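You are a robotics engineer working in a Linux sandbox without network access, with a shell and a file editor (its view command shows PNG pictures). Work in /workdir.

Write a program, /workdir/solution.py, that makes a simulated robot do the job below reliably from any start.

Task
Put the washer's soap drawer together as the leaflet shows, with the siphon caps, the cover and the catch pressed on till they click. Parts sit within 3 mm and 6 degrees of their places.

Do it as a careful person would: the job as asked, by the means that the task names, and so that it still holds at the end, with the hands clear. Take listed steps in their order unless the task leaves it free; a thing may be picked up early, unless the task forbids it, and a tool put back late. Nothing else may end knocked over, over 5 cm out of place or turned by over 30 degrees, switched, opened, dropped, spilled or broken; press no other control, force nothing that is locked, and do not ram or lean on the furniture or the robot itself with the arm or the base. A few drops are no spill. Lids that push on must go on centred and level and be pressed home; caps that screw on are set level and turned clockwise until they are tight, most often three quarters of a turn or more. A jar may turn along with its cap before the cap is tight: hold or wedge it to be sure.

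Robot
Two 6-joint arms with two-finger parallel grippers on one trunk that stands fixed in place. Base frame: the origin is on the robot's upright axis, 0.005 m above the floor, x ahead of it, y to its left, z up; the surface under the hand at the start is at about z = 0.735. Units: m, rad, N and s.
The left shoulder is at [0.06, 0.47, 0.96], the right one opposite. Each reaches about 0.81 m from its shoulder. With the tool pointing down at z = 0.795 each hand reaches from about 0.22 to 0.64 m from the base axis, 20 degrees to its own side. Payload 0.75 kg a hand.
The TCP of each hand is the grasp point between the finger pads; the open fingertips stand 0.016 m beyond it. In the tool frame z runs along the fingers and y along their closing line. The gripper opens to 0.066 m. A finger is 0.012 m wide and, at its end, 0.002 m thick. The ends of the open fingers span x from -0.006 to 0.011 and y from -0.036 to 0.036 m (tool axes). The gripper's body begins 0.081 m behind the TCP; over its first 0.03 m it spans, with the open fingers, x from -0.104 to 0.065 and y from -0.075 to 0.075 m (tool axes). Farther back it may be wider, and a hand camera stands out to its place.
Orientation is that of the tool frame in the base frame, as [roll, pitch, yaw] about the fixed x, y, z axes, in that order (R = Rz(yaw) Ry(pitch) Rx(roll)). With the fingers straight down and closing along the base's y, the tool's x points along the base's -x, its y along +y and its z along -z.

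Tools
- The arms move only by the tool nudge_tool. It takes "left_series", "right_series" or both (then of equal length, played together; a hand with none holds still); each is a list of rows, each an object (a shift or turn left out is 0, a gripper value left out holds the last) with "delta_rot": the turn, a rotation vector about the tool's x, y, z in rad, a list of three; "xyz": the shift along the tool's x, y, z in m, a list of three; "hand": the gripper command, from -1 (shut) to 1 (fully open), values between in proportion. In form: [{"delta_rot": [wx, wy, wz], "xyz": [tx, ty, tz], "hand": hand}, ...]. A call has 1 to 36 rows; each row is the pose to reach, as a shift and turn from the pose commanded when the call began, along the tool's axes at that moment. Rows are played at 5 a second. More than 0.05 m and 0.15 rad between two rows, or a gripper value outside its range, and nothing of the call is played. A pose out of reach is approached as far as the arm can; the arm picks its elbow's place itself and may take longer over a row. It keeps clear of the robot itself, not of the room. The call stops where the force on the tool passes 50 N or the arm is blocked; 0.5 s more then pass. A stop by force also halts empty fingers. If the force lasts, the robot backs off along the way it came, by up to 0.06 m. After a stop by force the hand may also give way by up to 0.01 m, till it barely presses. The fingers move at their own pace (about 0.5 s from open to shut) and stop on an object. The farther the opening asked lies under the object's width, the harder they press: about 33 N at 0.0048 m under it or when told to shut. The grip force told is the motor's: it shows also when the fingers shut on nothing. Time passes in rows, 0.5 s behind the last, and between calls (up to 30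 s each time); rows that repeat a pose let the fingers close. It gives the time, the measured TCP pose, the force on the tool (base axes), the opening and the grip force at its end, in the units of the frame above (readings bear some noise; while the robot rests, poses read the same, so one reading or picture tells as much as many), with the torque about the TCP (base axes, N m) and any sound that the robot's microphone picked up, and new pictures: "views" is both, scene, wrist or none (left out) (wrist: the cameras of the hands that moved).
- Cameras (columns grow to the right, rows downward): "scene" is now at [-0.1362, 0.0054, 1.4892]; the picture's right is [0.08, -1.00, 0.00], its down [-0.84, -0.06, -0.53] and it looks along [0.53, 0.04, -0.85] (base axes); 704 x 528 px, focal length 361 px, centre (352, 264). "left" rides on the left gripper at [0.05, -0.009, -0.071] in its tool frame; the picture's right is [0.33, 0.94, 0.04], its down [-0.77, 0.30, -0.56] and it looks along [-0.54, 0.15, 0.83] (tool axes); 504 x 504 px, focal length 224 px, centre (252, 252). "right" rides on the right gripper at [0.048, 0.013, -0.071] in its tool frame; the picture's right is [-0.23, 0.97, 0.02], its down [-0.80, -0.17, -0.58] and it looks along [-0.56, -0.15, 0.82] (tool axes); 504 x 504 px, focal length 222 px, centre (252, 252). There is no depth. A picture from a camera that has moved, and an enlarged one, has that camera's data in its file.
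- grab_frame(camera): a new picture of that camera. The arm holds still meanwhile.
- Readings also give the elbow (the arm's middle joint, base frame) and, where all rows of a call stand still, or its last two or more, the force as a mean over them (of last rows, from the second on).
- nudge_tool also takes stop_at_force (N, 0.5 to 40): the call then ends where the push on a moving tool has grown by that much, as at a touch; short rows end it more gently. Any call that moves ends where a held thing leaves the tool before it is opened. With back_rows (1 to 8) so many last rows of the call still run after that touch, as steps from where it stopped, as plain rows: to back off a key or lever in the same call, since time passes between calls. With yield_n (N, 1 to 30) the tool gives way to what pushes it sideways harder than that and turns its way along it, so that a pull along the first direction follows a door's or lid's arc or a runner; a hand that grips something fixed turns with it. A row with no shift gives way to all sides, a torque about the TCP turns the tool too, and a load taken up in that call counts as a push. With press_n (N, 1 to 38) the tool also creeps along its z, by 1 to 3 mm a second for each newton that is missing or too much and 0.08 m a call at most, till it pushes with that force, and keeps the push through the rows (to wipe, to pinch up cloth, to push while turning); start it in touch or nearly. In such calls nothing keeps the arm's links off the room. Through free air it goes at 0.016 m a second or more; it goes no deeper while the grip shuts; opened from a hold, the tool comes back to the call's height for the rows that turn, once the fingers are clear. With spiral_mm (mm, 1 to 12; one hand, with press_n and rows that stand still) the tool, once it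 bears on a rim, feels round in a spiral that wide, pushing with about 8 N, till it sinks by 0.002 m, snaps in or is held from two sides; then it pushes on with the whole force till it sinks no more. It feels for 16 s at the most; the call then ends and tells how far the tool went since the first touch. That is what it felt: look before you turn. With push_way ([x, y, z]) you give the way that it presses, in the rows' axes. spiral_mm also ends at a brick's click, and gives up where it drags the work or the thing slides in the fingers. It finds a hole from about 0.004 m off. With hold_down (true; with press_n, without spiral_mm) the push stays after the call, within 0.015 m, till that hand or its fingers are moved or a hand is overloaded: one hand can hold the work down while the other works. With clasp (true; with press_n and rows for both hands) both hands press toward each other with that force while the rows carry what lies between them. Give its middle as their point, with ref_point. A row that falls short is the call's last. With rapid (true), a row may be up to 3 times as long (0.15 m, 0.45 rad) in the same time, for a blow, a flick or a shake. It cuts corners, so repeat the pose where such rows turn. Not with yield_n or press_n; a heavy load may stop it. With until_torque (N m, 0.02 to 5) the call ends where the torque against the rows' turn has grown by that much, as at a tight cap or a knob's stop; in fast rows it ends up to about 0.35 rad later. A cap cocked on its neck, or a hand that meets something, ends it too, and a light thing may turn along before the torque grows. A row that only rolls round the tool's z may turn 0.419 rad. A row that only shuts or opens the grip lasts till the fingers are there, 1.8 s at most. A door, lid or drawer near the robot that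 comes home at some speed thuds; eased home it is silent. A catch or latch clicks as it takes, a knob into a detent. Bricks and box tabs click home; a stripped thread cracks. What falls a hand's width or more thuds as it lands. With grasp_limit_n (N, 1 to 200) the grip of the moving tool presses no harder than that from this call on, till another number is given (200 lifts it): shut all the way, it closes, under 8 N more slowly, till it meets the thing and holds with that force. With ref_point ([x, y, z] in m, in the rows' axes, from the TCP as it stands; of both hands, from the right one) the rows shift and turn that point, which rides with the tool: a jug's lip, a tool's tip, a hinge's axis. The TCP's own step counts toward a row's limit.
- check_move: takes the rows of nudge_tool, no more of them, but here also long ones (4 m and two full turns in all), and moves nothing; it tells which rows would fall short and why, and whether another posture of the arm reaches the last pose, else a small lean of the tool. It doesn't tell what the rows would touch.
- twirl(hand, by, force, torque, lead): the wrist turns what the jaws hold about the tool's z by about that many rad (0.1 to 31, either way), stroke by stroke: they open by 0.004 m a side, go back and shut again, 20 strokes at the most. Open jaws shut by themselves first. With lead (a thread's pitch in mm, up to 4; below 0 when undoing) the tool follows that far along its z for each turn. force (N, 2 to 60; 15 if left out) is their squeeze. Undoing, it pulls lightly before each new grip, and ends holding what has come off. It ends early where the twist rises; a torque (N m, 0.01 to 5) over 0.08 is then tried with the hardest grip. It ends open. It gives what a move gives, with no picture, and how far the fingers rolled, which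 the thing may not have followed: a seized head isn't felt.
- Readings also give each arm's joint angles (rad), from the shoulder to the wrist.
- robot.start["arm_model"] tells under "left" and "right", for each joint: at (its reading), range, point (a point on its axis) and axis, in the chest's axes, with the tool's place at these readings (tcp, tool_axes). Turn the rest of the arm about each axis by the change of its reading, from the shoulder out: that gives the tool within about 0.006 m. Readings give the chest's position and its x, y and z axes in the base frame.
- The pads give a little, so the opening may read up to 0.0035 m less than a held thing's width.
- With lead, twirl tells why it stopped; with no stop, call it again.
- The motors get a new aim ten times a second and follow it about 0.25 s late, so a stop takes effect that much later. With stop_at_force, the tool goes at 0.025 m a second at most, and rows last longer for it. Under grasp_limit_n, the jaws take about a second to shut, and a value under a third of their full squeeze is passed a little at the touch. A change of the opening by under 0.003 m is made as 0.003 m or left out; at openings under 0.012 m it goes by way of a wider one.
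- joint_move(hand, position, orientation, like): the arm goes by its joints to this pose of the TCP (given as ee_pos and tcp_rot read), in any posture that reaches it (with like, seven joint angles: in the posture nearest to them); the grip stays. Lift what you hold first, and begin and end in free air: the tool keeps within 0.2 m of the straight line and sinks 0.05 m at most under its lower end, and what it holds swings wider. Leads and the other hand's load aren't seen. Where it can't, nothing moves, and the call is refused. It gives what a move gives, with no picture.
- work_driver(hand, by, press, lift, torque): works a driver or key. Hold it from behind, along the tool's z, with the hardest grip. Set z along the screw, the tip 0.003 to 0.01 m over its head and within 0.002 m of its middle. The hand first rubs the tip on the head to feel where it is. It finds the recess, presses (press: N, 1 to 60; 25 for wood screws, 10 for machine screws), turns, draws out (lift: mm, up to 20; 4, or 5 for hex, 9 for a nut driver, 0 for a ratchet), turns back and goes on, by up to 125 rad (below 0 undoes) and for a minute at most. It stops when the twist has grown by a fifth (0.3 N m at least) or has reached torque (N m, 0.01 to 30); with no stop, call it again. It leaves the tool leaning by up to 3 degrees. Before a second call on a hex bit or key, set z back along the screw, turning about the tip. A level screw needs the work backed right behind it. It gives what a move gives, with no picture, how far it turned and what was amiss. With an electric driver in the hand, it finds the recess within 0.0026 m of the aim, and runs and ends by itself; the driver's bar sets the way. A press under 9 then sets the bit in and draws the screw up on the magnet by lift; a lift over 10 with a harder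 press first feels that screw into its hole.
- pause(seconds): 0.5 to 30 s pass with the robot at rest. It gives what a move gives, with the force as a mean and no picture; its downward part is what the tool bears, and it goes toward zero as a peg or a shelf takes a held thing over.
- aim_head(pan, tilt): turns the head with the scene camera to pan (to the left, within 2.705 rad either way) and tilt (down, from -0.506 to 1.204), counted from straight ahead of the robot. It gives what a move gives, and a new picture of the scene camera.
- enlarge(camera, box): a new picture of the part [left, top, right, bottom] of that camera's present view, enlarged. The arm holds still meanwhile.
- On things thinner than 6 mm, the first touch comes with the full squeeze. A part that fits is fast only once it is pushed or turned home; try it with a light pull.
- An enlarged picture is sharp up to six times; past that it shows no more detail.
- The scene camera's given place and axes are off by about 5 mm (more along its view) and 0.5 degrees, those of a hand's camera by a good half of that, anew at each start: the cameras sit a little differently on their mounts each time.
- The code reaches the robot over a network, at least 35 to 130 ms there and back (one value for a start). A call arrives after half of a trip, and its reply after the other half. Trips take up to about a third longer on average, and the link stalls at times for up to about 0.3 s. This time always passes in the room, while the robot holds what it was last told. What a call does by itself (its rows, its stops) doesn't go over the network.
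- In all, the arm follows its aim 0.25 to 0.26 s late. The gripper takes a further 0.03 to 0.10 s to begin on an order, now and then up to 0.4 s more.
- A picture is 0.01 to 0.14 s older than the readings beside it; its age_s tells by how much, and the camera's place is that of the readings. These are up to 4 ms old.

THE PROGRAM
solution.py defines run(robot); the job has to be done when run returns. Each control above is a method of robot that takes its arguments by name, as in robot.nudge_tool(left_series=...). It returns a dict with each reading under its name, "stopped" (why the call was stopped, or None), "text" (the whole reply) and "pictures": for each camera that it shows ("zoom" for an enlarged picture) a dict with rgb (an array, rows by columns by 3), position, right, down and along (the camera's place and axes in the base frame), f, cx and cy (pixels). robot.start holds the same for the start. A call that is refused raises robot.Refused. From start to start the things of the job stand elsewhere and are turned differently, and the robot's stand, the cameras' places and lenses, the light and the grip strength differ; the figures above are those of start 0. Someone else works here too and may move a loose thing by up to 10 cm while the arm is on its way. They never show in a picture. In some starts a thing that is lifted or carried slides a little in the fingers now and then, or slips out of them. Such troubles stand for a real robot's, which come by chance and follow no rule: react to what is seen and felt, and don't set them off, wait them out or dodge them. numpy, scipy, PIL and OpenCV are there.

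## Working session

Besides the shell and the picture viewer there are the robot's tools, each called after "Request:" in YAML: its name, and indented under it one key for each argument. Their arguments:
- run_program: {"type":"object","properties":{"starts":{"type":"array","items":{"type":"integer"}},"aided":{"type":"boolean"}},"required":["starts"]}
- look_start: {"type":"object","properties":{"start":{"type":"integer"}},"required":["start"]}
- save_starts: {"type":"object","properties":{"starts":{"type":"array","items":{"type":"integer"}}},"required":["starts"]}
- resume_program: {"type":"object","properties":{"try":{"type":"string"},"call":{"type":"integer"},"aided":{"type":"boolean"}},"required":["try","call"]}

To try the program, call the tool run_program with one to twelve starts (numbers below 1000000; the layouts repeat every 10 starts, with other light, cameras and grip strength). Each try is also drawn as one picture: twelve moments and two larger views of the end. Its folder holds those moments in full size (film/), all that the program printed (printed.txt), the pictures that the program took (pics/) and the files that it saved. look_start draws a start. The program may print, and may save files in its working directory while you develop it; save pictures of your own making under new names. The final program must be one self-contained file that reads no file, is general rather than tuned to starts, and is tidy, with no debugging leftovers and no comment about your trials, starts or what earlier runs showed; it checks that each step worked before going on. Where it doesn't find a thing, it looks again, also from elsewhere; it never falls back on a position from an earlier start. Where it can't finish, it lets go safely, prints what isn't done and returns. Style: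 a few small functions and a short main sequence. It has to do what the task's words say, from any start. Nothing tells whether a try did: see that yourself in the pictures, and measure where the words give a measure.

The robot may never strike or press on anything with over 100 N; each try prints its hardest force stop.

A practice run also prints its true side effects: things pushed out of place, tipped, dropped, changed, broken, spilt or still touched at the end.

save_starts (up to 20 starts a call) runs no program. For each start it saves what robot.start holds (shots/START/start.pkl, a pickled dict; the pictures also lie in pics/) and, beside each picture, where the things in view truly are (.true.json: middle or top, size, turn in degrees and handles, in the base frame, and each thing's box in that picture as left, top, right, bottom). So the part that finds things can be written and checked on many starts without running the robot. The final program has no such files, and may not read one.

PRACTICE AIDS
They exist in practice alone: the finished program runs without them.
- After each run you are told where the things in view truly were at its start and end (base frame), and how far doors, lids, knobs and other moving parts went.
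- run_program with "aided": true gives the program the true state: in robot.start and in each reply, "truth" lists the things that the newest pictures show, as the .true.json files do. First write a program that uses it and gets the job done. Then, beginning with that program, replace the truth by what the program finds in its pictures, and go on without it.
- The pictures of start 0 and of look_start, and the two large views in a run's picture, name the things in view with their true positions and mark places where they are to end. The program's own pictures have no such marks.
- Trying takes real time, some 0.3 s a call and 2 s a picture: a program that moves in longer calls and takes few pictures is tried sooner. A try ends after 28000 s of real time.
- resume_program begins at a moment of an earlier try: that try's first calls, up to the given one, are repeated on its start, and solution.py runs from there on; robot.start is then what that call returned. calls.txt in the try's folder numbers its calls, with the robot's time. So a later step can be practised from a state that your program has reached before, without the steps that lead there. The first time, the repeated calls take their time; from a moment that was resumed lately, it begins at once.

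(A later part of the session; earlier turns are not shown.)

```bash
cd /workdir && wc src/*.py && cat src/a_geom.py src/b_parts.py
```

```text
  210  1137  8506 src/a_geom.py
  144  1254  8416 src/b_parts.py
  149   990  8038 src/c_fit.py
  179  1028  8702 src/d_arm.py
  107   614  4994 src/e_cell.py
  189  1300 10523 src/f_see.py
  183  1307 10248 src/g_plan.py
  115   619  4785 src/h_handle.py
  136   806  6077 src/i_seat.py
   58   209  1835 src/j_main.py
 1470  9264 72124 total
"""Assembles the washer's soap drawer with two arms, guided by the hand cameras.

Parts are found by colour and measured by fitting their edges. Each is taken by a hand that
can seat it (laid down and taken anew where need be), steered in while both cameras watch,
pressed home and checked.
"""
import collections
import functools
import itertools
import re

import cv2
import numpy as np
from scipy.optimize import least_squares
from scipy.spatial import ConvexHull
from scipy.spatial.transform import Rotation

MM, DEG = 0.001, np.pi / 180
X, Y, Z = np.eye(3)
inv, norm = np.linalg.inv, np.linalg.norm
DICE = np.random.default_rng(0)


class Setback(Exception):
    """A step did not work out; it may be tried again."""


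# ---------------------------------------------------------------- geometry

def unit(v):
    return v / (norm(v, axis=-1, keepdims=True) + 1e-12)


def dots(a, b):
    return np.einsum('...i,...i', a, b)


def shifted(places):
    """4 x 4 poses from one or many shifts."""
    T = np.tile(np.eye(4), np.shape(places)[:-1] + (1, 1))
    T[..., :3, 3] = places
    return T


def turned(axis, angles):
    """4 x 4 poses from one or many turns about an axis."""
    K = np.zeros((4, 4))
    K[:3, :3] = np.cross(np.eye(3), axis)
    angles = np.asarray(angles, float)[..., None, None]
    return np.eye(4) + np.sin(angles) * K + (1 - np.cos(angles)) * (K @ K)


def pose(place, turn):
    """A pose from a place and a rotation vector."""
    return shifted(place) @ turned(unit(np.asarray(turn, float)), norm(turn))


def about(point, turn):
    return pose(point, turn) @ shifted(-point)


def turn_of(T):
    return Rotation.from_matrix(T[..., :3, :3]).as_rotvec()


def apply(T, points):
    return np.asarray(points) @ T[:3, :3].T + T[:3, 3]


def chains(*links):
    """Every product of one pose from each of the lists."""
    return functools.reduce(lambda a, b: (a.reshape(-1, 1, 4, 4) @ b).reshape(-1, 4, 4), map(np.asarray, links))


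def spins(count):
    return turned(Z, np.arange(count) * 2 * np.pi / count)


def swing(a, b):
    """The shortest rotation vector that takes direction a to direction b."""
    return unit(np.cross(a, b)) * np.arccos(np.clip(unit(a) @ unit(b), -1, 1))


def line(a, b, step):
    """Poses on the straight way from a to b, about a step apart."""
    shift, turn = b[:3, 3] - a[:3, 3], turn_of(inv(a) @ b)
    count = int(np.ceil(max(norm(shift), 0.2 * norm(turn), 1e-6) / step))
    return [shifted(shift * t) @ a @ pose((0, 0, 0), turn * t) for t in np.arange(1, count + 1) / count]


def cheapest(costs, extra, tries=400):
    """The index with the least cost plus extra(index), which is only worked out where it could win."""
    best, least = None, np.inf
    for index in np.argsort(costs)[:tries]:
        if costs[index] >= least:
            break
        total = costs[index] + extra(index)
        if total < least:
            best, least = index, total
    return best, least


class Solid:
    """A convex body: the hull of its corners, grown by a rounding radius."""

    def __init__(self, corners, radius):
        self.corners, self.radius = corners, radius
        hull = ConvexHull(corners)
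        planes = np.unique(hull.equations.round(7), axis=0)
        self.normals, self.offsets = planes[:, :3], planes[:, 3] - radius
        self.edges = []
        for i, neighbours in enumerate(hull.neighbors):
            for j in neighbours[neighbours > i]:
                n1, n2 = hull.equations[i, :3], hull.equations[j, :3]
                if n1 @ n2 < 0.9999:
                    a, b = corners[list(set(hull.simplices[i]) & set(hull.simplices[j]))]
                    self.edges.append((a, b, n1, n2))

    def beads(self, step):
        """Rows of point, tangent, the two faces' normals and radius, strung along the edges."""
        return np.array([[*(a + (b - a) * t), *tangent, *n1, *n2, self.radius]
                         for a, b, n1, n2 in self.edges
                         for n, tangent in [(max(1, round(norm(b - a) / step)), unit(b - a))]
                         for t in (np.arange(n) + 0.5) / n])

    def distance(self, points):
        return (points @ self.normals.T + self.offsets).max(axis=-1)

    def crossing(self, eye, points):
        """Where each ray from the eye enters the body (1 at its point, inf if it misses)."""
        rate = (points - eye) @ self.normals.T + 1e-12
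        t = -(self.normals @ eye + self.offsets) / rate
        enter, leave = np.where(rate < 0, t, 0).max(axis=1), np.where(rate > 0, t, np.inf).min(axis=1)
        return np.where(enter < leave, enter, np.inf)


def hull(corners, radius=0.0):
    return np.array(list(corners), float), radius


def box(xs, ys, zs, radius=0.0):
    return hull(itertools.product(*[(min(s) + radius, max(s) - radius) for s in (xs, ys, zs)]), radius)


def rod(x, y, r, zs, radius=0.0, sides=20):
    return hull([(x + (r - radius) * np.cos(a), y + (r - radius) * np.sin(a), z)
                 for a in np.arange(sides) * 2 * np.pi / sides for z in (zs[0] + radius, zs[1] - radius)], radius)


class Shape:
    """A union of hulls (in mm, times a scale), with points strung along the edges that a camera can see."""

    def __init__(self, hulls, step, scale=1.0, holes=()):
        self.solids, holes = ([Solid(c * scale * MM, r * scale * MM) for c, r in group] for group in (hulls, holes))
        self.step, rows = step * MM, []
        for solid in self.solids:
            beads = solid.beads(step * MM)
            skin = beads[:, :3] + solid.radius * unit(beads[:, 6:9] + beads[:, 9:12])
            gaps = [other.distance(skin) for other in self.solids if other is not solid]
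            rows.append(beads[np.min(gaps, axis=0) > 0.05 * MM] if gaps else beads)
        for hole in holes:
            beads = hole.beads(step * MM)
            beads[:, [6, 7, 9, 10]] *= -1
            rows.append(beads[np.maximum(beads[:, 8], beads[:, 11]) > 0.9])
        self.points, self.tangents, self.n1, self.n2, self.radii = np.split(np.vstack(rows), [3, 6, 9, 12], axis=1)
        self.skin = self.points + self.radii * unit(self.n1 + self.n2)
        self.corners = np.vstack([solid.corners for solid in self.solids])
        self.low = np.min([s.corners.min(axis=0) - s.radius for s in self.solids], axis=0)
        self.high = np.max([s.corners.max(axis=0) + s.radius for s in self.solids], axis=0)
        self.middle, self.reach = (self.low + self.high) / 2, norm(self.high - self.low) / 2

    def foot(self, T):
        """The height of the lowest point at one or many poses."""
        return T[..., 2, 3] + np.min([(T[..., 2, :3] @ s.corners.T).min(axis=-1) - s.radius
                                      for s in self.solids], axis=0)

    def gap(self, points, limit):
        """The least distance to the points, up to a limit."""
        points = points[((points > self.low - limit) & (points < self.high + limit)).all(axis=1)]
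        return min(s.distance(points).min(initial=limit) for s in self.solids) if len(points) else limit

    def crossing(self, eye, points):
        return np.min([s.crossing(eye, points) for s in self.solids], axis=0)

    def edges_from(self, eye):
        """Visible edge points, their tangents and outward directions, and which lie on the outline."""
        f1, f2 = (dots(n, eye - self.points) > self.radii[:, 0] for n in (self.n1, self.n2))
        crease = f1 & f2 & (dots(self.n1, self.n2) < 0.5) & (self.radii[:, 0] == 0)
        keep = (f1 != f2) | crease
        points, tangents, radii = self.points[keep], self.tangents[keep], self.radii[keep]
        ridge = unit(self.n1 + self.n2)[keep]
        out = unit(np.cross(tangents, eye - points))
        out *= np.sign(dots(out, ridge) + 1e-9)[:, None]
        points = points + radii * out
        lift = out * 0.75 * radii + ridge * 0.1 * MM
        seen = self.crossing(eye, points + lift) > 1
        outline = np.isinf(self.crossing(eye, (points + lift + out * 0.5 * MM)[seen])) & ~crease[keep][seen]
        return points[seen], tangents[seen], out[seen], outline


def clearance(bodies, others, limit):
    """The least gap between two lists of (shape, pose), up to a limit."""
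    least = limit
    for (a, Ta), (b, Tb) in itertools.product(bodies, others):
        if norm(apply(Ta, a.middle) - apply(Tb, b.middle)) < a.reach + b.reach + limit and least > -2 * MM:
            T = inv(Tb) @ Ta
            least = min(least, b.gap(apply(T, a.skin), limit), a.gap(apply(inv(T), b.skin), limit))
    return least


# ---------------------------------------------------------------- the parts (sizes in mm, at scale 1)

# hue (degrees), saturation and value ranges; and the ways in which the colour differs from what lies around it
COLOURS = {'blue': ((197, 240), (0.4, 1), (0.12, 1), [(-0.7, 0, 0.7)]),
           'teal': ((145, 190), (0.25, 1), (0.1, 1), [(-0.7, 0.7, 0)]),
           'orange': ((10, 38), (0.76, 1), (0.4, 1), [(0.7, 0, -0.7)]),
           'wood': ((33, 62), (0.27, 0.7), (0.45, 1), [(0.3, 0.7, 0)]),
           'grey': ((0, 360), (0, 0.24), (0.1, 0.6), [(-1.3, 0, 1.3), (-0.3, -0.3, -0.2), (0, 0, 0.6)]),
           'white': ((0, 360), (0, 0.28), (0.35, 1), [(0, 0.5, 0.5)]),
           'black': ((0, 360), (0, 1), (0, 0.25), [(-0.6, -0.6, -0.5)])}
UPRIGHT, BOTH = np.eye(4)[None], (1, -1)
FLAT, ON_END, UPENDED = turned(X, [np.pi / 2]), turned(Y, [np.pi / 2]), turned(X, [np.pi])
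LEANS, ALL_ROUND = range(-45, 46, 15), range(-180, 180, 15)
SOFTENER_X, MAIN_X = 39.25, -34.25                      # the middles of the shell's two sides


class Part:
    """A thing on the table: its looks, how it can rest and be gripped, and where it belongs on the shell."""

    def __init__(self, name, colour, shape, scale, rests=(UPRIGHT,), twins=1, grasps=(), seat=None,
                 entry=0, travel=0, clicks=False):
        self.name, self.colour, self.shape, self.clicks = name, colour, shape, clicks
        self.rests = np.array([shifted(-Z * shape.foot(R)) @ R for R in np.vstack(rests) @ shifted(-shape.middle)])
        self.twins = spins(twins)                       # the turns that leave it looking the same
        if grasps:
            self.grasps, self.widths, self.grasp_costs, self.seat_costs = map(np.array, zip(*grasps))
            self.grasps[:, :3, 3] *= scale * MM
            self.widths = self.widths * scale * MM
        self.top = shape.skin[shape.skin[:, 2] > shape.high[2] - MM].mean(axis=0) * [1, 1, 0] + shape.high * Z
        self.seat = None if seat is None else shifted(np.array(seat) * scale * MM)
        self.entry, self.travel = entry * scale * MM, travel * scale * MM  # first touch above the seat; how far to guide it
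        self.T, self.last_seen, self.fitted = None, None, []
        self.snapped = self.done = False

    @property
    def middle(self):
        return apply(self.T, self.shape.middle)

    @property
    def body(self):
        return self.shape, self.T

    def fittings(self, T):
        """The bodies of the parts seated on this one, were it at a pose."""
        return [(part.shape, T @ part.seat) for part in self.fitted]

    def settle(self, T, table):
        """Takes a measured pose as the part's, levelled where it is close to one of the ways to rest."""
        ups = chains(self.rests, spins(360) if len(self.twins) > 2 else self.twins)[:, 2, :3] @ T[:3, :3].T
        turn = swing(ups[ups[:, 2].argmax()], Z)
        if norm(turn) * self.shape.reach < 2.5 * MM:
            T = about(apply(T, self.shape.middle), turn) @ T
        self.T = shifted(Z * max(0, table - self.shape.foot(T))) @ T

    def forget(self):
        self.T, self.last_seen = None, self.middle


def pinches(point, across, width, angles, depth=0, cost=0.0, seat_cost=np.inf):
    """Grasps that close along an axis, with the hand swung about that axis and the tips a depth past the point."""
    toward = -Y if across is Z else -Z
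    square = np.eye(4)
    square[:3, :3] = np.array([np.cross(across, toward), across, toward]).T
    return [(shifted(point) @ turned(across, angle * DEG) @ square @ flip @ shifted(Z * depth), width, cost, seat_cost)
            for angle in angles for flip in spins(2)]


def shell_part(scale):
    walls = [box((-74, 74), (-109, 109), (0.2, 3)), box((5, 74), (-1.5, 1.5), (1, 60)), box((-75, 75), (107, 110), (0, 60)),
             *(box((x - 1.5, x + 1.5), (-109, 109), (0, 60)) for x in (-73.5, 5, 73.5))]
    flange = hull((s * x, y, z) for s in BOTH for x, z in ((83, 0), (83, 55), (80, 60)) for y in (-110, -107))
    posts = [rod(SOFTENER_X, s * 52, 4.5, (1, 40), 1.8, 12) for s in BOTH]
    ribs = [box((MAIN_X + s * 11.8, MAIN_X + s * 14.8), (103, 113), (40, 62)) for s in BOTH]
    guides = [hull((x, at + s * y, z) for x in xs for y, z in ((1.9, 1), (5, 1), (5, 58), (4, 58), (1.9, 54)))
              for at in (-30, 52) for xs in ((-74, -67), (-1.5, 5)) for s in BOTH]
    grasps = (pinches((5, 15, 44), X, 3, LEANS) + pinches((-73.5, 10, 40), X, 3, LEANS, cost=2)
              + pinches((5, 80, 44), X, 3, LEANS, cost=1) + pinches((5, -70, 44), X, 3, LEANS, cost=1)
              + pinches((-30, -108.5, 40), Y, 3, LEANS, cost=2) + pinches((-8, 108.5, 45), Y, 3, LEANS, cost=2))
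    return Part('shell', 'white', Shape([*walls, flange, *posts, *ribs, *guides], 3, scale), scale, grasps=grasps)


def cap_part(scale, name, y):
    shape = Shape([rod(0, 0, 9, (0, 44), 1, 40), rod(0, 0, 13, (43, 46), 0.5, 40)], 1.5, scale)
    by_head = pinches((0, 0, 44.5), Y, 26, range(0, 61, 15), 5, seat_cost=0)[1::2]  # so that the camera sees the stem
    grasps = (by_head + pinches((0, 0, 44.5), Y, 26, range(15, 136, 15), 5, 1)
              + pinches((0, 0, 24), Y, 18, range(75, 136, 15), 3) + pinches((0, 0, 23), Z, 46, [0], 3, 3))
    return Part(name, 'blue', shape, scale, (turned(Y, [-84.6 * DEG]), UPRIGHT, UPENDED), 24, grasps,
                (SOFTENER_X, y, 5), 35, 20, True)


def cover_part(scale):
    lips = [box((s * 30, s * 32.2), (e * 3, e * 97), (0, 8.5)) for s in BOTH for e in BOTH]
    shape = Shape([box((-35.75, 35.75), (-100, 100), (8, 10)), box((-6, 6), (-27.7, 27.7), (8.5, 26), 1.5), *lips],
                  3, scale, [rod(0, s * 75, 14, (8, 10), 0, 32) for s in BOTH])
    return Part('cover', 'blue', shape, scale, twins=2, grasps=pinches((0, 0, 17), X, 12, LEANS, 2, seat_cost=0),
                seat=(SOFTENER_X, 0, 52), entry=8, travel=3.5, clicks=True)


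def blade(a, b, top):
    return hull((x, y, z) for x, z in ((a + 2, 0), (a, 4), (a, top), (b, top), (b, 4), (b - 2, 0)) for y in (-1.5, 1.5))


def divider_part(scale, name, colour, plates, y):
    shape = Shape([*plates, box((-14, 14), (-4, 4), (54, 72), 1.4)], 1.5, scale)
    grasps = (pinches((0, 0, 63), X, 28, LEANS, 3, seat_cost=0) + pinches((0, 0, 62), Y, 8, LEANS, 3, seat_cost=8)
              + pinches((0, 0, 62), X, 28, range(-135, 136, 15), -1, 2, 2))
    return Part(name, colour, shape, scale, (UPRIGHT, turned(X, [87.4 * DEG])), 2, grasps, (MAIN_X, y, 3), 55, 53)


def catch_part(scale):
    legs = [box((-11, 11), (s * 1.9, s * 6.5), (0, 14), 0.8) for s in BOTH]
    grasps = (pinches((0, 0, 20), Y, 13, ALL_ROUND, 3, seat_cost=0) + pinches((0, 0, 18), X, 22, ALL_ROUND, 1, seat_cost=8)
              + pinches((0, 0, 14), Z, 28, ALL_ROUND, 1, 1))
    return Part('catch', 'orange', Shape([box((-11, 11), (-6.5, 6.5), (14, 28), 2.3), *legs], 0.8, scale), scale,
                (FLAT, UPRIGHT, ON_END, UPENDED), 2, grasps, (MAIN_X, 108.5, 46), 16, 5, True)


def front_part(scale):
    frame = [box((-87.6, 87.6), (-3, 8), (60, 64)), *(box((s * 83.8, s * 87.6), (-3, 8), (0, 61)) for s in BOTH),
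             *(box((s * 76.6, s * 85), (4.5, 8), (0, 61)) for s in BOTH)]
    return Part('front', 'white', Shape([box((-100, 100), (-18, 0), (0, 82), 2.6), *frame], 3, scale), scale,
                grasps=pinches((0, -9, 71), Y, 18, LEANS, 3, seat_cost=0), seat=(0, -110.6, 0), entry=60, travel=58)


def board_part(scale):
    rails = [box((-85, 5), (y + s * 2.3, y + s * 8.9), (8, 26), 1) for y in (-30, 30) for s in BOTH]
    pegs = [rod(60, y, 4, (8, 24), 0.8, 12) for y in (-32, 32)]
    return Part('board', 'wood', Shape([box((-95, 95), (-60, 60), (0, 10), 1.5), *rails, *pegs], 3, scale), scale)


def leaflet_part():
    stand = hull((x, y, z) for x, z in ((0, 0), (104, 285), (207, 0)) for y in (-222, 222))
    return Part('leaflet', 'white', Shape([stand], 6), 1)


def loose_parts(scale):
    """The parts that go on the shell, in the leaflet's order."""
    teeth = [blade(a, b, 36.5) for a, b in ((-37, -24), (-19.5, -13.5), (-8.5, -2.5), (2.5, 8.5), (13.5, 19.5), (24, 37))]
    return [cap_part(scale, 'rear cap', 52), cap_part(scale, 'front cap', -52), cover_part(scale),
            divider_part(scale, 'comb', 'grey', [box((-37, 37), (-1.5, 1.5), (36, 54)), *teeth], -30),
            divider_part(scale, 'gate', 'teal', [blade(-37, 37, 54)], 52),
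            catch_part(scale), front_part(scale)]
```

```bash
cd /workdir && cat src/c_fit.py src/d_arm.py
```

```text
# ---------------------------------------------------------------- fitting shapes to pictures

def camera_pose(raw):
    return pose(raw['position'], turn_of(np.array([raw['right'], raw['down'], raw['along']]).T))


class Picture:
    """A picture with its lens, the camera's pose T, and the bodies that ride along in front of the camera."""

    def __init__(self, raw, T, riders=()):
        self.rgb, self.f, self.centre = np.asarray(raw['rgb']), raw['f'], np.array([raw['cx'], raw['cy']]) - 0.5
        self.T, self.riders, self.size = T, riders, np.array(self.rgb.shape[1::-1])
        self.smooth = cv2.GaussianBlur(self.rgb.astype(np.float32), (0, 0), 0.7)

    @property
    def eye(self):
        return self.T[:3, 3]

    @property
    def fingers(self):
        return [(shape, self.T @ T) for shape, T in self.riders]

    def project(self, points):
        local = (points - self.eye) @ self.T[:3, :3]
        return self.centre + self.f * local[..., :2] / np.maximum(local[..., 2:], 1e-3)

    def on_level(self, pixels, z):
        flat = (np.asarray(pixels) - self.centre) / self.f
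        rays = np.concatenate([flat, np.ones_like(flat[..., :1])], axis=-1) @ self.T[:3, :3].T
        return self.eye + rays * (z - self.eye[2]) / np.minimum(rays[..., 2:], -1e-3)

    def shows(self, points, screens=()):
        """Which points lie in the picture and not behind the fingers or one of the (shape, pose) screens."""
        pixels = self.project(points)
        seen = ((pixels > 3) & (pixels < self.size - 4)).all(axis=1)
        rays = unit(points - self.eye)
        for shape, T in [*self.fingers, *screens]:
            near = seen & (norm(np.cross(rays, apply(T, shape.middle) - self.eye), axis=1) < shape.reach)
            if near.any():
                seen[near] = shape.crossing(apply(inv(T), self.eye), apply(inv(T), points[near] - rays[near] * MM)) > 1
        return seen

    def colours(self, pixels):
        return cv2.remap(self.smooth, pixels.astype(np.float32), None, cv2.INTER_LINEAR,
                         borderMode=cv2.BORDER_REPLICATE)

    def coloured(self, colour):
        low, high = np.array(COLOURS[colour][:3]).T
        hsv = cv2.cvtColor(self.smooth / 256, cv2.COLOR_RGB2HSV)
        return ((hsv >= low) & (hsv <= high)).all(axis=2)

    def silhouette(self, bodies, shrink=1):
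        canvas = np.zeros(self.size[::-1] // shrink, np.uint8)
        for shape, T in bodies:
            for solid in shape.solids:
                corners = solid.corners + solid.radius * unit(solid.corners - solid.corners.mean(axis=0))
                pixels = np.clip((self.project(apply(T, corners)) + 0.5) / shrink - 0.5, -2000, 2000)
                cv2.fillConvexPoly(canvas, cv2.convexHull((pixels * 8).astype(np.int32)), 1, shift=3)
        return canvas


class EdgeMatch:
    """The picture's edges that lie within some pixels across each visible edge of a part."""

    def __init__(self, pic, part, T, span, screens):
        points, tangents, out, outline = part.shape.edges_from(apply(inv(T), pic.eye))
        seen = np.flatnonzero(pic.shows(apply(T, points), [*screens, *part.fittings(T)]))
        seen = seen[np.argsort(~outline[seen], kind='stable')]
        spacing = 0.7 * part.shape.step * pic.f / norm(apply(T, part.shape.middle) - pic.eye)
        seen = seen[np.unique(pic.project(apply(T, points[seen])) // spacing @ [1, 1000], return_index=True)[1]]
        self.pic, self.points, outline = pic, points[seen], outline[seen]
        self.pixels = pic.project(apply(T, self.points))
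        along = unit(pic.project(apply(T, self.points + tangents[seen] * 1e-4)) - self.pixels)
        self.across = along[:, ::-1] * [1, -1]
        outward = pic.project(apply(T, self.points + out[seen] * 1e-4)) - self.pixels
        self.across *= np.sign(dots(self.across, outward) + 1e-12)[:, None]
        steps = np.arange(-span - 2, span + 3.0)
        self.places = self.strength = np.zeros((0, 1))
        if not len(seen):
            return
        strip = self.pixels[:, None] + steps[:, None] * self.across[:, None]
        left, middle, right = (pic.colours(strip + k * along[:, None]) for k in (-1.5, 0, 1.5))
        colour = (left + middle + right) / 3
        fall, sideways = (colour[:, :-2] - colour[:, 2:]) / 2, (left - right)[:, 1:-1] / 3
        tinted = (fall @ np.float32(COLOURS[part.colour][3]).T).max(axis=2)
        slope = np.where(outline[:, None], tinted, norm(fall, axis=2) * 0.58)
        a, b, c = slope[:, :-2], slope[:, 1:-1], slope[:, 2:]
        peak = (b > a) & (b >= c) & (b > 1.5) & (norm(sideways, axis=2) < 0.5 * norm(fall, axis=2))[:, 1:-1]
        strength = np.where(peak, b / (abs(b) + 8), 0)
        places = steps[2:-2] + np.where(peak, 0.5 * (a - c) / np.minimum(a - 2 * b + c, -1e-6), 0)
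        best = np.argsort(-strength, axis=1)[:, :5]
        self.places, self.strength = (np.take_along_axis(v, best, axis=1) for v in (places, strength))

    def pull(self, T, pivot, width):
        """Per edge point: how it moves with the pose, how far off the picture's edge is, and its weight."""
        points = apply(T, self.points)
        pixels = self.pic.project(points)
        off = self.places - dots(pixels - self.pixels, self.across)[:, None]
        weights = self.strength ** 2 * np.exp(-0.5 * (off / width) ** 2)
        total = weights.sum(axis=1)
        depth = (points - self.pic.eye) @ self.pic.T[:3, 2]
        local = np.c_[self.pic.f * self.across, -dots(self.across, pixels - self.pic.centre)] / depth[:, None]
        shift = local @ self.pic.T[:3, :3].T
        return (np.c_[shift, np.cross(points - pivot, shift)],
                (weights * off).sum(axis=1) / (total + 1e-9), total / (total + 0.1))


class Fit:
    """Refines a part's pose by its edges, sought up to a span (m) away.

    The doubt is the first pose's spread: sideways and in height (mm), in tilt and in heading (degrees).
    A jolt, in units of the doubt, makes the search begin elsewhere.
    """

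    def __init__(self, part, T, pics, doubt, span, screens=(), jolt=np.zeros(6)):
        spread = np.repeat(np.array(doubt) * [MM, MM, DEG, DEG], [2, 1, 2, 1])
        prior, moved = np.diag(spread ** -2.0), jolt * spread
        T = shifted(moved[:3]) @ about(apply(T, part.shape.middle), moved[3:]) @ T
        pivot = apply(T, part.shape.middle)
        zooms = np.array([pic.f / norm(pivot - pic.eye) for pic in pics])
        spans = np.minimum(span * zooms, 70)
        for stage in range(2 + int(np.log(max(spans.max() / 3, 1)) / np.log(1.5) + 0.5)):
            reaches = np.maximum(spans / 1.5 ** stage, 3).round()
            self.matches = [EdgeMatch(pic, part, T, reach, screens) for pic, reach in zip(pics, reaches)]
            for share in (2, 2.5, 3):
                pulls = [match.pull(T, pivot, reach / share) for match, reach in zip(self.matches, reaches)]
                J, off, weight = map(np.concatenate, zip(*pulls))
                trust = weight / np.repeat(0.5 + reaches / share, [len(p[1]) for p in pulls]) ** 2
                trust *= min(1, 400 / reaches.max() / (len(off) + 1))
                step = np.linalg.solve((J.T * trust) @ J + prior, J.T @ (trust * off) - prior @ moved)
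                T = shifted(step[:3]) @ about(pivot, step[3:]) @ T
                pivot, moved = pivot + step[:3], moved + step
        self.T, self.count = T, len(off)
        matched = ((weight > 0.25) * np.exp(-0.5 * off ** 2)).sum()
        self.score = matched / (len(off) + 15) - 0.003 * moved @ prior @ moved


def best_fit(part, starts, pics, doubt, span, screens=(), tries=1, enough=1.0):
    """The best of some tries from each of the first poses; it stops at a fit that scores enough."""
    best = None
    jolts = [np.zeros(6), *DICE.normal(0, 0.7, (tries - 1, 6))]
    for jolt, T in itertools.product(jolts, starts):
        fit = Fit(part, T, pics, doubt, span, screens, jolt)
        best = fit if best is None or fit.score > best.score else best
        if best.score >= enough:
            break
    return best


# ---------------------------------------------------------------- the arms

UPPER_ARM, FOREARM, PALM = 0.30593, 0.29992, 0.19971
TIP = shifted([0.003, 0, 0.0155])                       # the middle between the fingertips, from the TCP
JOINT_LOW, JOINT_HIGH = np.array([[-2.0, -0.9, 0.22, -2.2, 0.25, -3.0], [2.0, 1.41, 2.5, 2.2, 2.15, 3.0]])
LIMIT_COSTS, LIMIT_SPANS = np.array([[2, 2, 4, 2, 2, 2], [0.15, 0.15, 0.3, 0.15, 0.15, 0.15]])
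STIFFNESS = np.array([43, 265, 227, 78, 37, 10.4])      # N m / rad
STICTION = np.array([0.17, 0.76, 0.3, 0.14, 0.15, 0.14]) * DEG  # how far each joint trails its command
SAG = np.array([0, 0.45, -0.1, 0, 0, 0]) * DEG
WIDEST, EMPTY = 0.066, 0.001                            # openings: the widest, and that of fingers shut on nothing


def finger_hulls(opening, sections):
    return [hull([(x, side * (opening / 2 + y), z) for z, xs, ys in sections for x in xs for y in ys], 0.01)
            for side in (1, -1)]


FINGER = [(0, (-5, 5), (0, 1.6)), (-50, (-23.5, 14.6), (5.2, 24.2))]
KNUCKLE = [FINGER[1], (-60, (-27, 25), (6.3, 27)), (-97, (-27, 25), (7, 27))]


@functools.lru_cache(maxsize=None)
def fingers_shape(opening):
    return Shape(finger_hulls(opening, FINGER) + finger_hulls(opening, KNUCKLE), 3)


@functools.lru_cache(maxsize=None)
def hand_shape(opening):
    """Fingers, rail, camera, bracket and wrist at an opening in mm."""
    bracket = hull((x, y, z) for x, z in ((-30, -125), (-72, -116), (-107, -120), (-120, -150), (-30, -180))
                   for y in (-23, 23))
    return Shape(finger_hulls(opening, FINGER + KNUCKLE) + [
        box((-27, 32), (-75, 75), (-122, -96)), box((30, 64), (-28, 28), (-116, -86)), bracket,
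        box((-36, 36), (-36, 36), (-255, -120))], 3)


class Arm:
    """One arm. Poses are those of the fingertips, corrected for the offsets of the joints' readings."""

    def __init__(self, robot, name, side):
        self.robot, self.name, self.side = robot, name, side
        self.shoulder = np.array([0.06, 0.47 * side, 0.96])
        self.home = np.array([0.1 * side, 0, 1.6, 0, 1.5, 0])
        self.offsets, self.lead, self.grip = np.zeros(6), np.zeros(6), 1.0
        self.snapped = False                            # whether a snap was heard since this was last cleared
        self.load = self.hold = None                    # the part in the hand, and its pose there
        self.read(robot.start)
        self.mount = inv(self.T) @ camera_pose(robot.start['pictures'][name])
        self.relax()

    def frames(self, q):
        links = [shifted(self.shoulder) @ turned(Z, q[0]), turned(Y, q[1]), shifted(Z * UPPER_ARM) @ turned(Y, q[2]),
                 shifted(Z * FOREARM) @ turned(Z, q[3]), turned(Y, q[4]), turned(Z, q[5]), shifted(Z * PALM) @ TIP]
        return list(itertools.accumulate(links, np.matmul))

    def forward(self, q):
        return self.frames(q)[-1]

    def joints(self, T):
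        T = T @ inv(TIP)
        wrist = T[..., :3, 3] - T[..., :3, 2] * PALM - self.shoulder
        reach, waist = norm(wrist, axis=-1), np.arctan2(wrist[..., 1], wrist[..., 0])
        bend = np.arccos(np.clip((reach ** 2 - UPPER_ARM ** 2 - FOREARM ** 2) / (2 * UPPER_ARM * FOREARM), -1, 0.99))
        lift = np.arccos(wrist[..., 2] / reach) - np.arctan2(FOREARM * np.sin(bend), UPPER_ARM + FOREARM * np.cos(bend))
        M = turned(Y, -lift - bend) @ turned(Z, -waist) @ T
        return np.stack([waist, lift, bend, np.arctan2(M[..., 1, 2], M[..., 0, 2]),
                         np.arccos(np.clip(M[..., 2, 2], -1, 1)), np.arctan2(M[..., 2, 1], -M[..., 2, 0])], axis=-1)

    def strain(self, T):
        """A cost that grows toward the joints' limits; inf beyond them."""
        q = self.joints(T)
        margin = np.minimum(np.minimum(q, q - self.offsets) - JOINT_LOW, JOINT_HIGH - q + self.offsets)
        return np.where(margin > 0, LIMIT_COSTS * np.exp(-abs(margin) / LIMIT_SPANS), np.inf).sum(axis=-1)

    def call(self, control, **arguments):
        try:
            reply = getattr(self.robot, control)(**arguments)
        except self.robot.Refused as refusal:
            raise Setback(f'the robot refused: {refusal}') from refusal
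        self.snapped |= bool(re.search('heard:.*(snap|click)', reply['text']))
        return reply

    def read(self, reply):
        turn = Rotation.from_euler('xyz', reply[self.name + '_tcp_rot']).as_rotvec()
        self.reading = self.joints(pose(reply[self.name + '_ee_pos'], turn) @ TIP)
        self.opening, self.force = reply[self.name + '_gripper_width'], np.array(reply[self.name + '_ft_force'])

    @property
    def q(self):
        return self.reading + self.offsets

    @property
    def T(self):
        return self.forward(self.q)

    @property
    def target(self):
        return self.forward(self.goal + self.offsets)

    def relax(self):
        """In free air: counts the next move from where the arm has really got to."""
        self.goal, self.aim = self.reading, self.reading + self.lead - SAG

    def play(self, aims):
        """Sends joint commands as rows of the tool."""
        steps = [self.aim]
        for aim in aims:
            change = inv(self.forward(steps[-1])) @ self.forward(aim)
            count = 1 + int(max(norm(change[:3, 3]) / 0.04, norm(turn_of(change)) / 0.13))
            steps += list(np.linspace(steps[-1], aim, count + 1)[1:])
        steps.append(steps[-1])
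        for first in range(1, len(steps), 36):
            batch = steps[first:first + 36]
            moves = [TIP @ inv(self.forward(self.aim)) @ self.forward(aim) @ inv(TIP) for aim in batch]
            rows = [{'xyz': T[:3, 3].tolist(), 'delta_rot': turn_of(T).tolist(), 'hand': self.grip} for T in moves]
            reply = self.call('nudge_tool', **{self.name + '_series': rows}, views='none')
            self.read(reply)
            self.aim = batch[-1]
            if reply['stopped']:
                self.relax()
                raise Setback(f"the {self.name} arm stopped: {reply['stopped']}")

    def follow(self, path, free=True):
        """Moves through the poses, each joint's command leading by what its friction holds it back."""
        aims = []
        for goal in np.clip(self.joints(np.array(path)) - self.offsets, JOINT_LOW - 0.04, JOINT_HIGH + 0.04):
            self.lead = np.clip(self.lead + 12 * (goal - self.goal), -STICTION, STICTION)
            self.goal = goal
            aims.append(goal + self.lead - SAG)
        self.play(aims)
        if free:
            self.relax()

    def go(self, *stops, step=0.01, free=True):
        stops = [self.target, *stops]
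        self.follow([T for a, b in zip(stops, stops[1:]) for T in line(a, b, step)], free)

    def shift(self, by, free=True):
        self.go(shifted(by) @ self.target, step=0.01 if norm(by) < 0.01 else 0.005, free=free)

    def lean(self, force):
        """The change of the joint commands under which the resting fingertips exert a force."""
        *frames, tip = self.frames(self.q)
        levers = [np.cross(T[:3, :3] @ axis, tip[:3, 3] - T[:3, 3]) for T, axis in zip(frames, (Z, Y, Y, Z, Y, Z))]
        return np.array(levers) @ force / STIFFNESS

    def unload(self):
        """Stops pushing on what the hand touches."""
        self.play([self.reading + self.lead - SAG])
        self.relax()

    def set_opening(self, opening):
        self.grip = float(np.clip(2 * opening / WIDEST - 1, -1, 1))
        self.play([self.aim] * 3)

    def lens(self, raw=None):
        """A picture as seen from where the camera is now."""
        raw = raw or self.robot.start['pictures'][self.name]
        return Picture(raw, self.T @ self.mount, [(fingers_shape(round(self.opening / MM)), inv(self.mount))])

    def picture(self):
        return self.lens(self.call('grab_frame', camera=self.name)['pictures'][self.name])

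    def close_up(self, points, margin):
        """An enlarged picture of the points, with a margin (m) around them."""
        lens = self.lens()
        rim = lens.project(points[:, None] + margin * np.vstack([lens.T[:3, :2].T, -lens.T[:3, :2].T]))
        low, high = np.clip([rim.min(axis=(0, 1)), rim.max(axis=(0, 1))], 0, lens.size)
        half = int(np.clip(max(high - low) / 2, lens.size.min() / 12, lens.size.min() / 2))
        x, y = np.clip((low + high) / 2, half, lens.size - half).astype(int).tolist()
        reply = self.call('enlarge', camera=self.name, box=[x - half, y - half, x + half, y + half])
        return self.lens(reply['pictures']['zoom'])

    def bodies(self, T):
        """The hand and its load at a pose."""
        load = [(self.load.shape, T @ self.hold)] if self.load else []
        return [(hand_shape(round(self.opening / MM)), T), *load]
```

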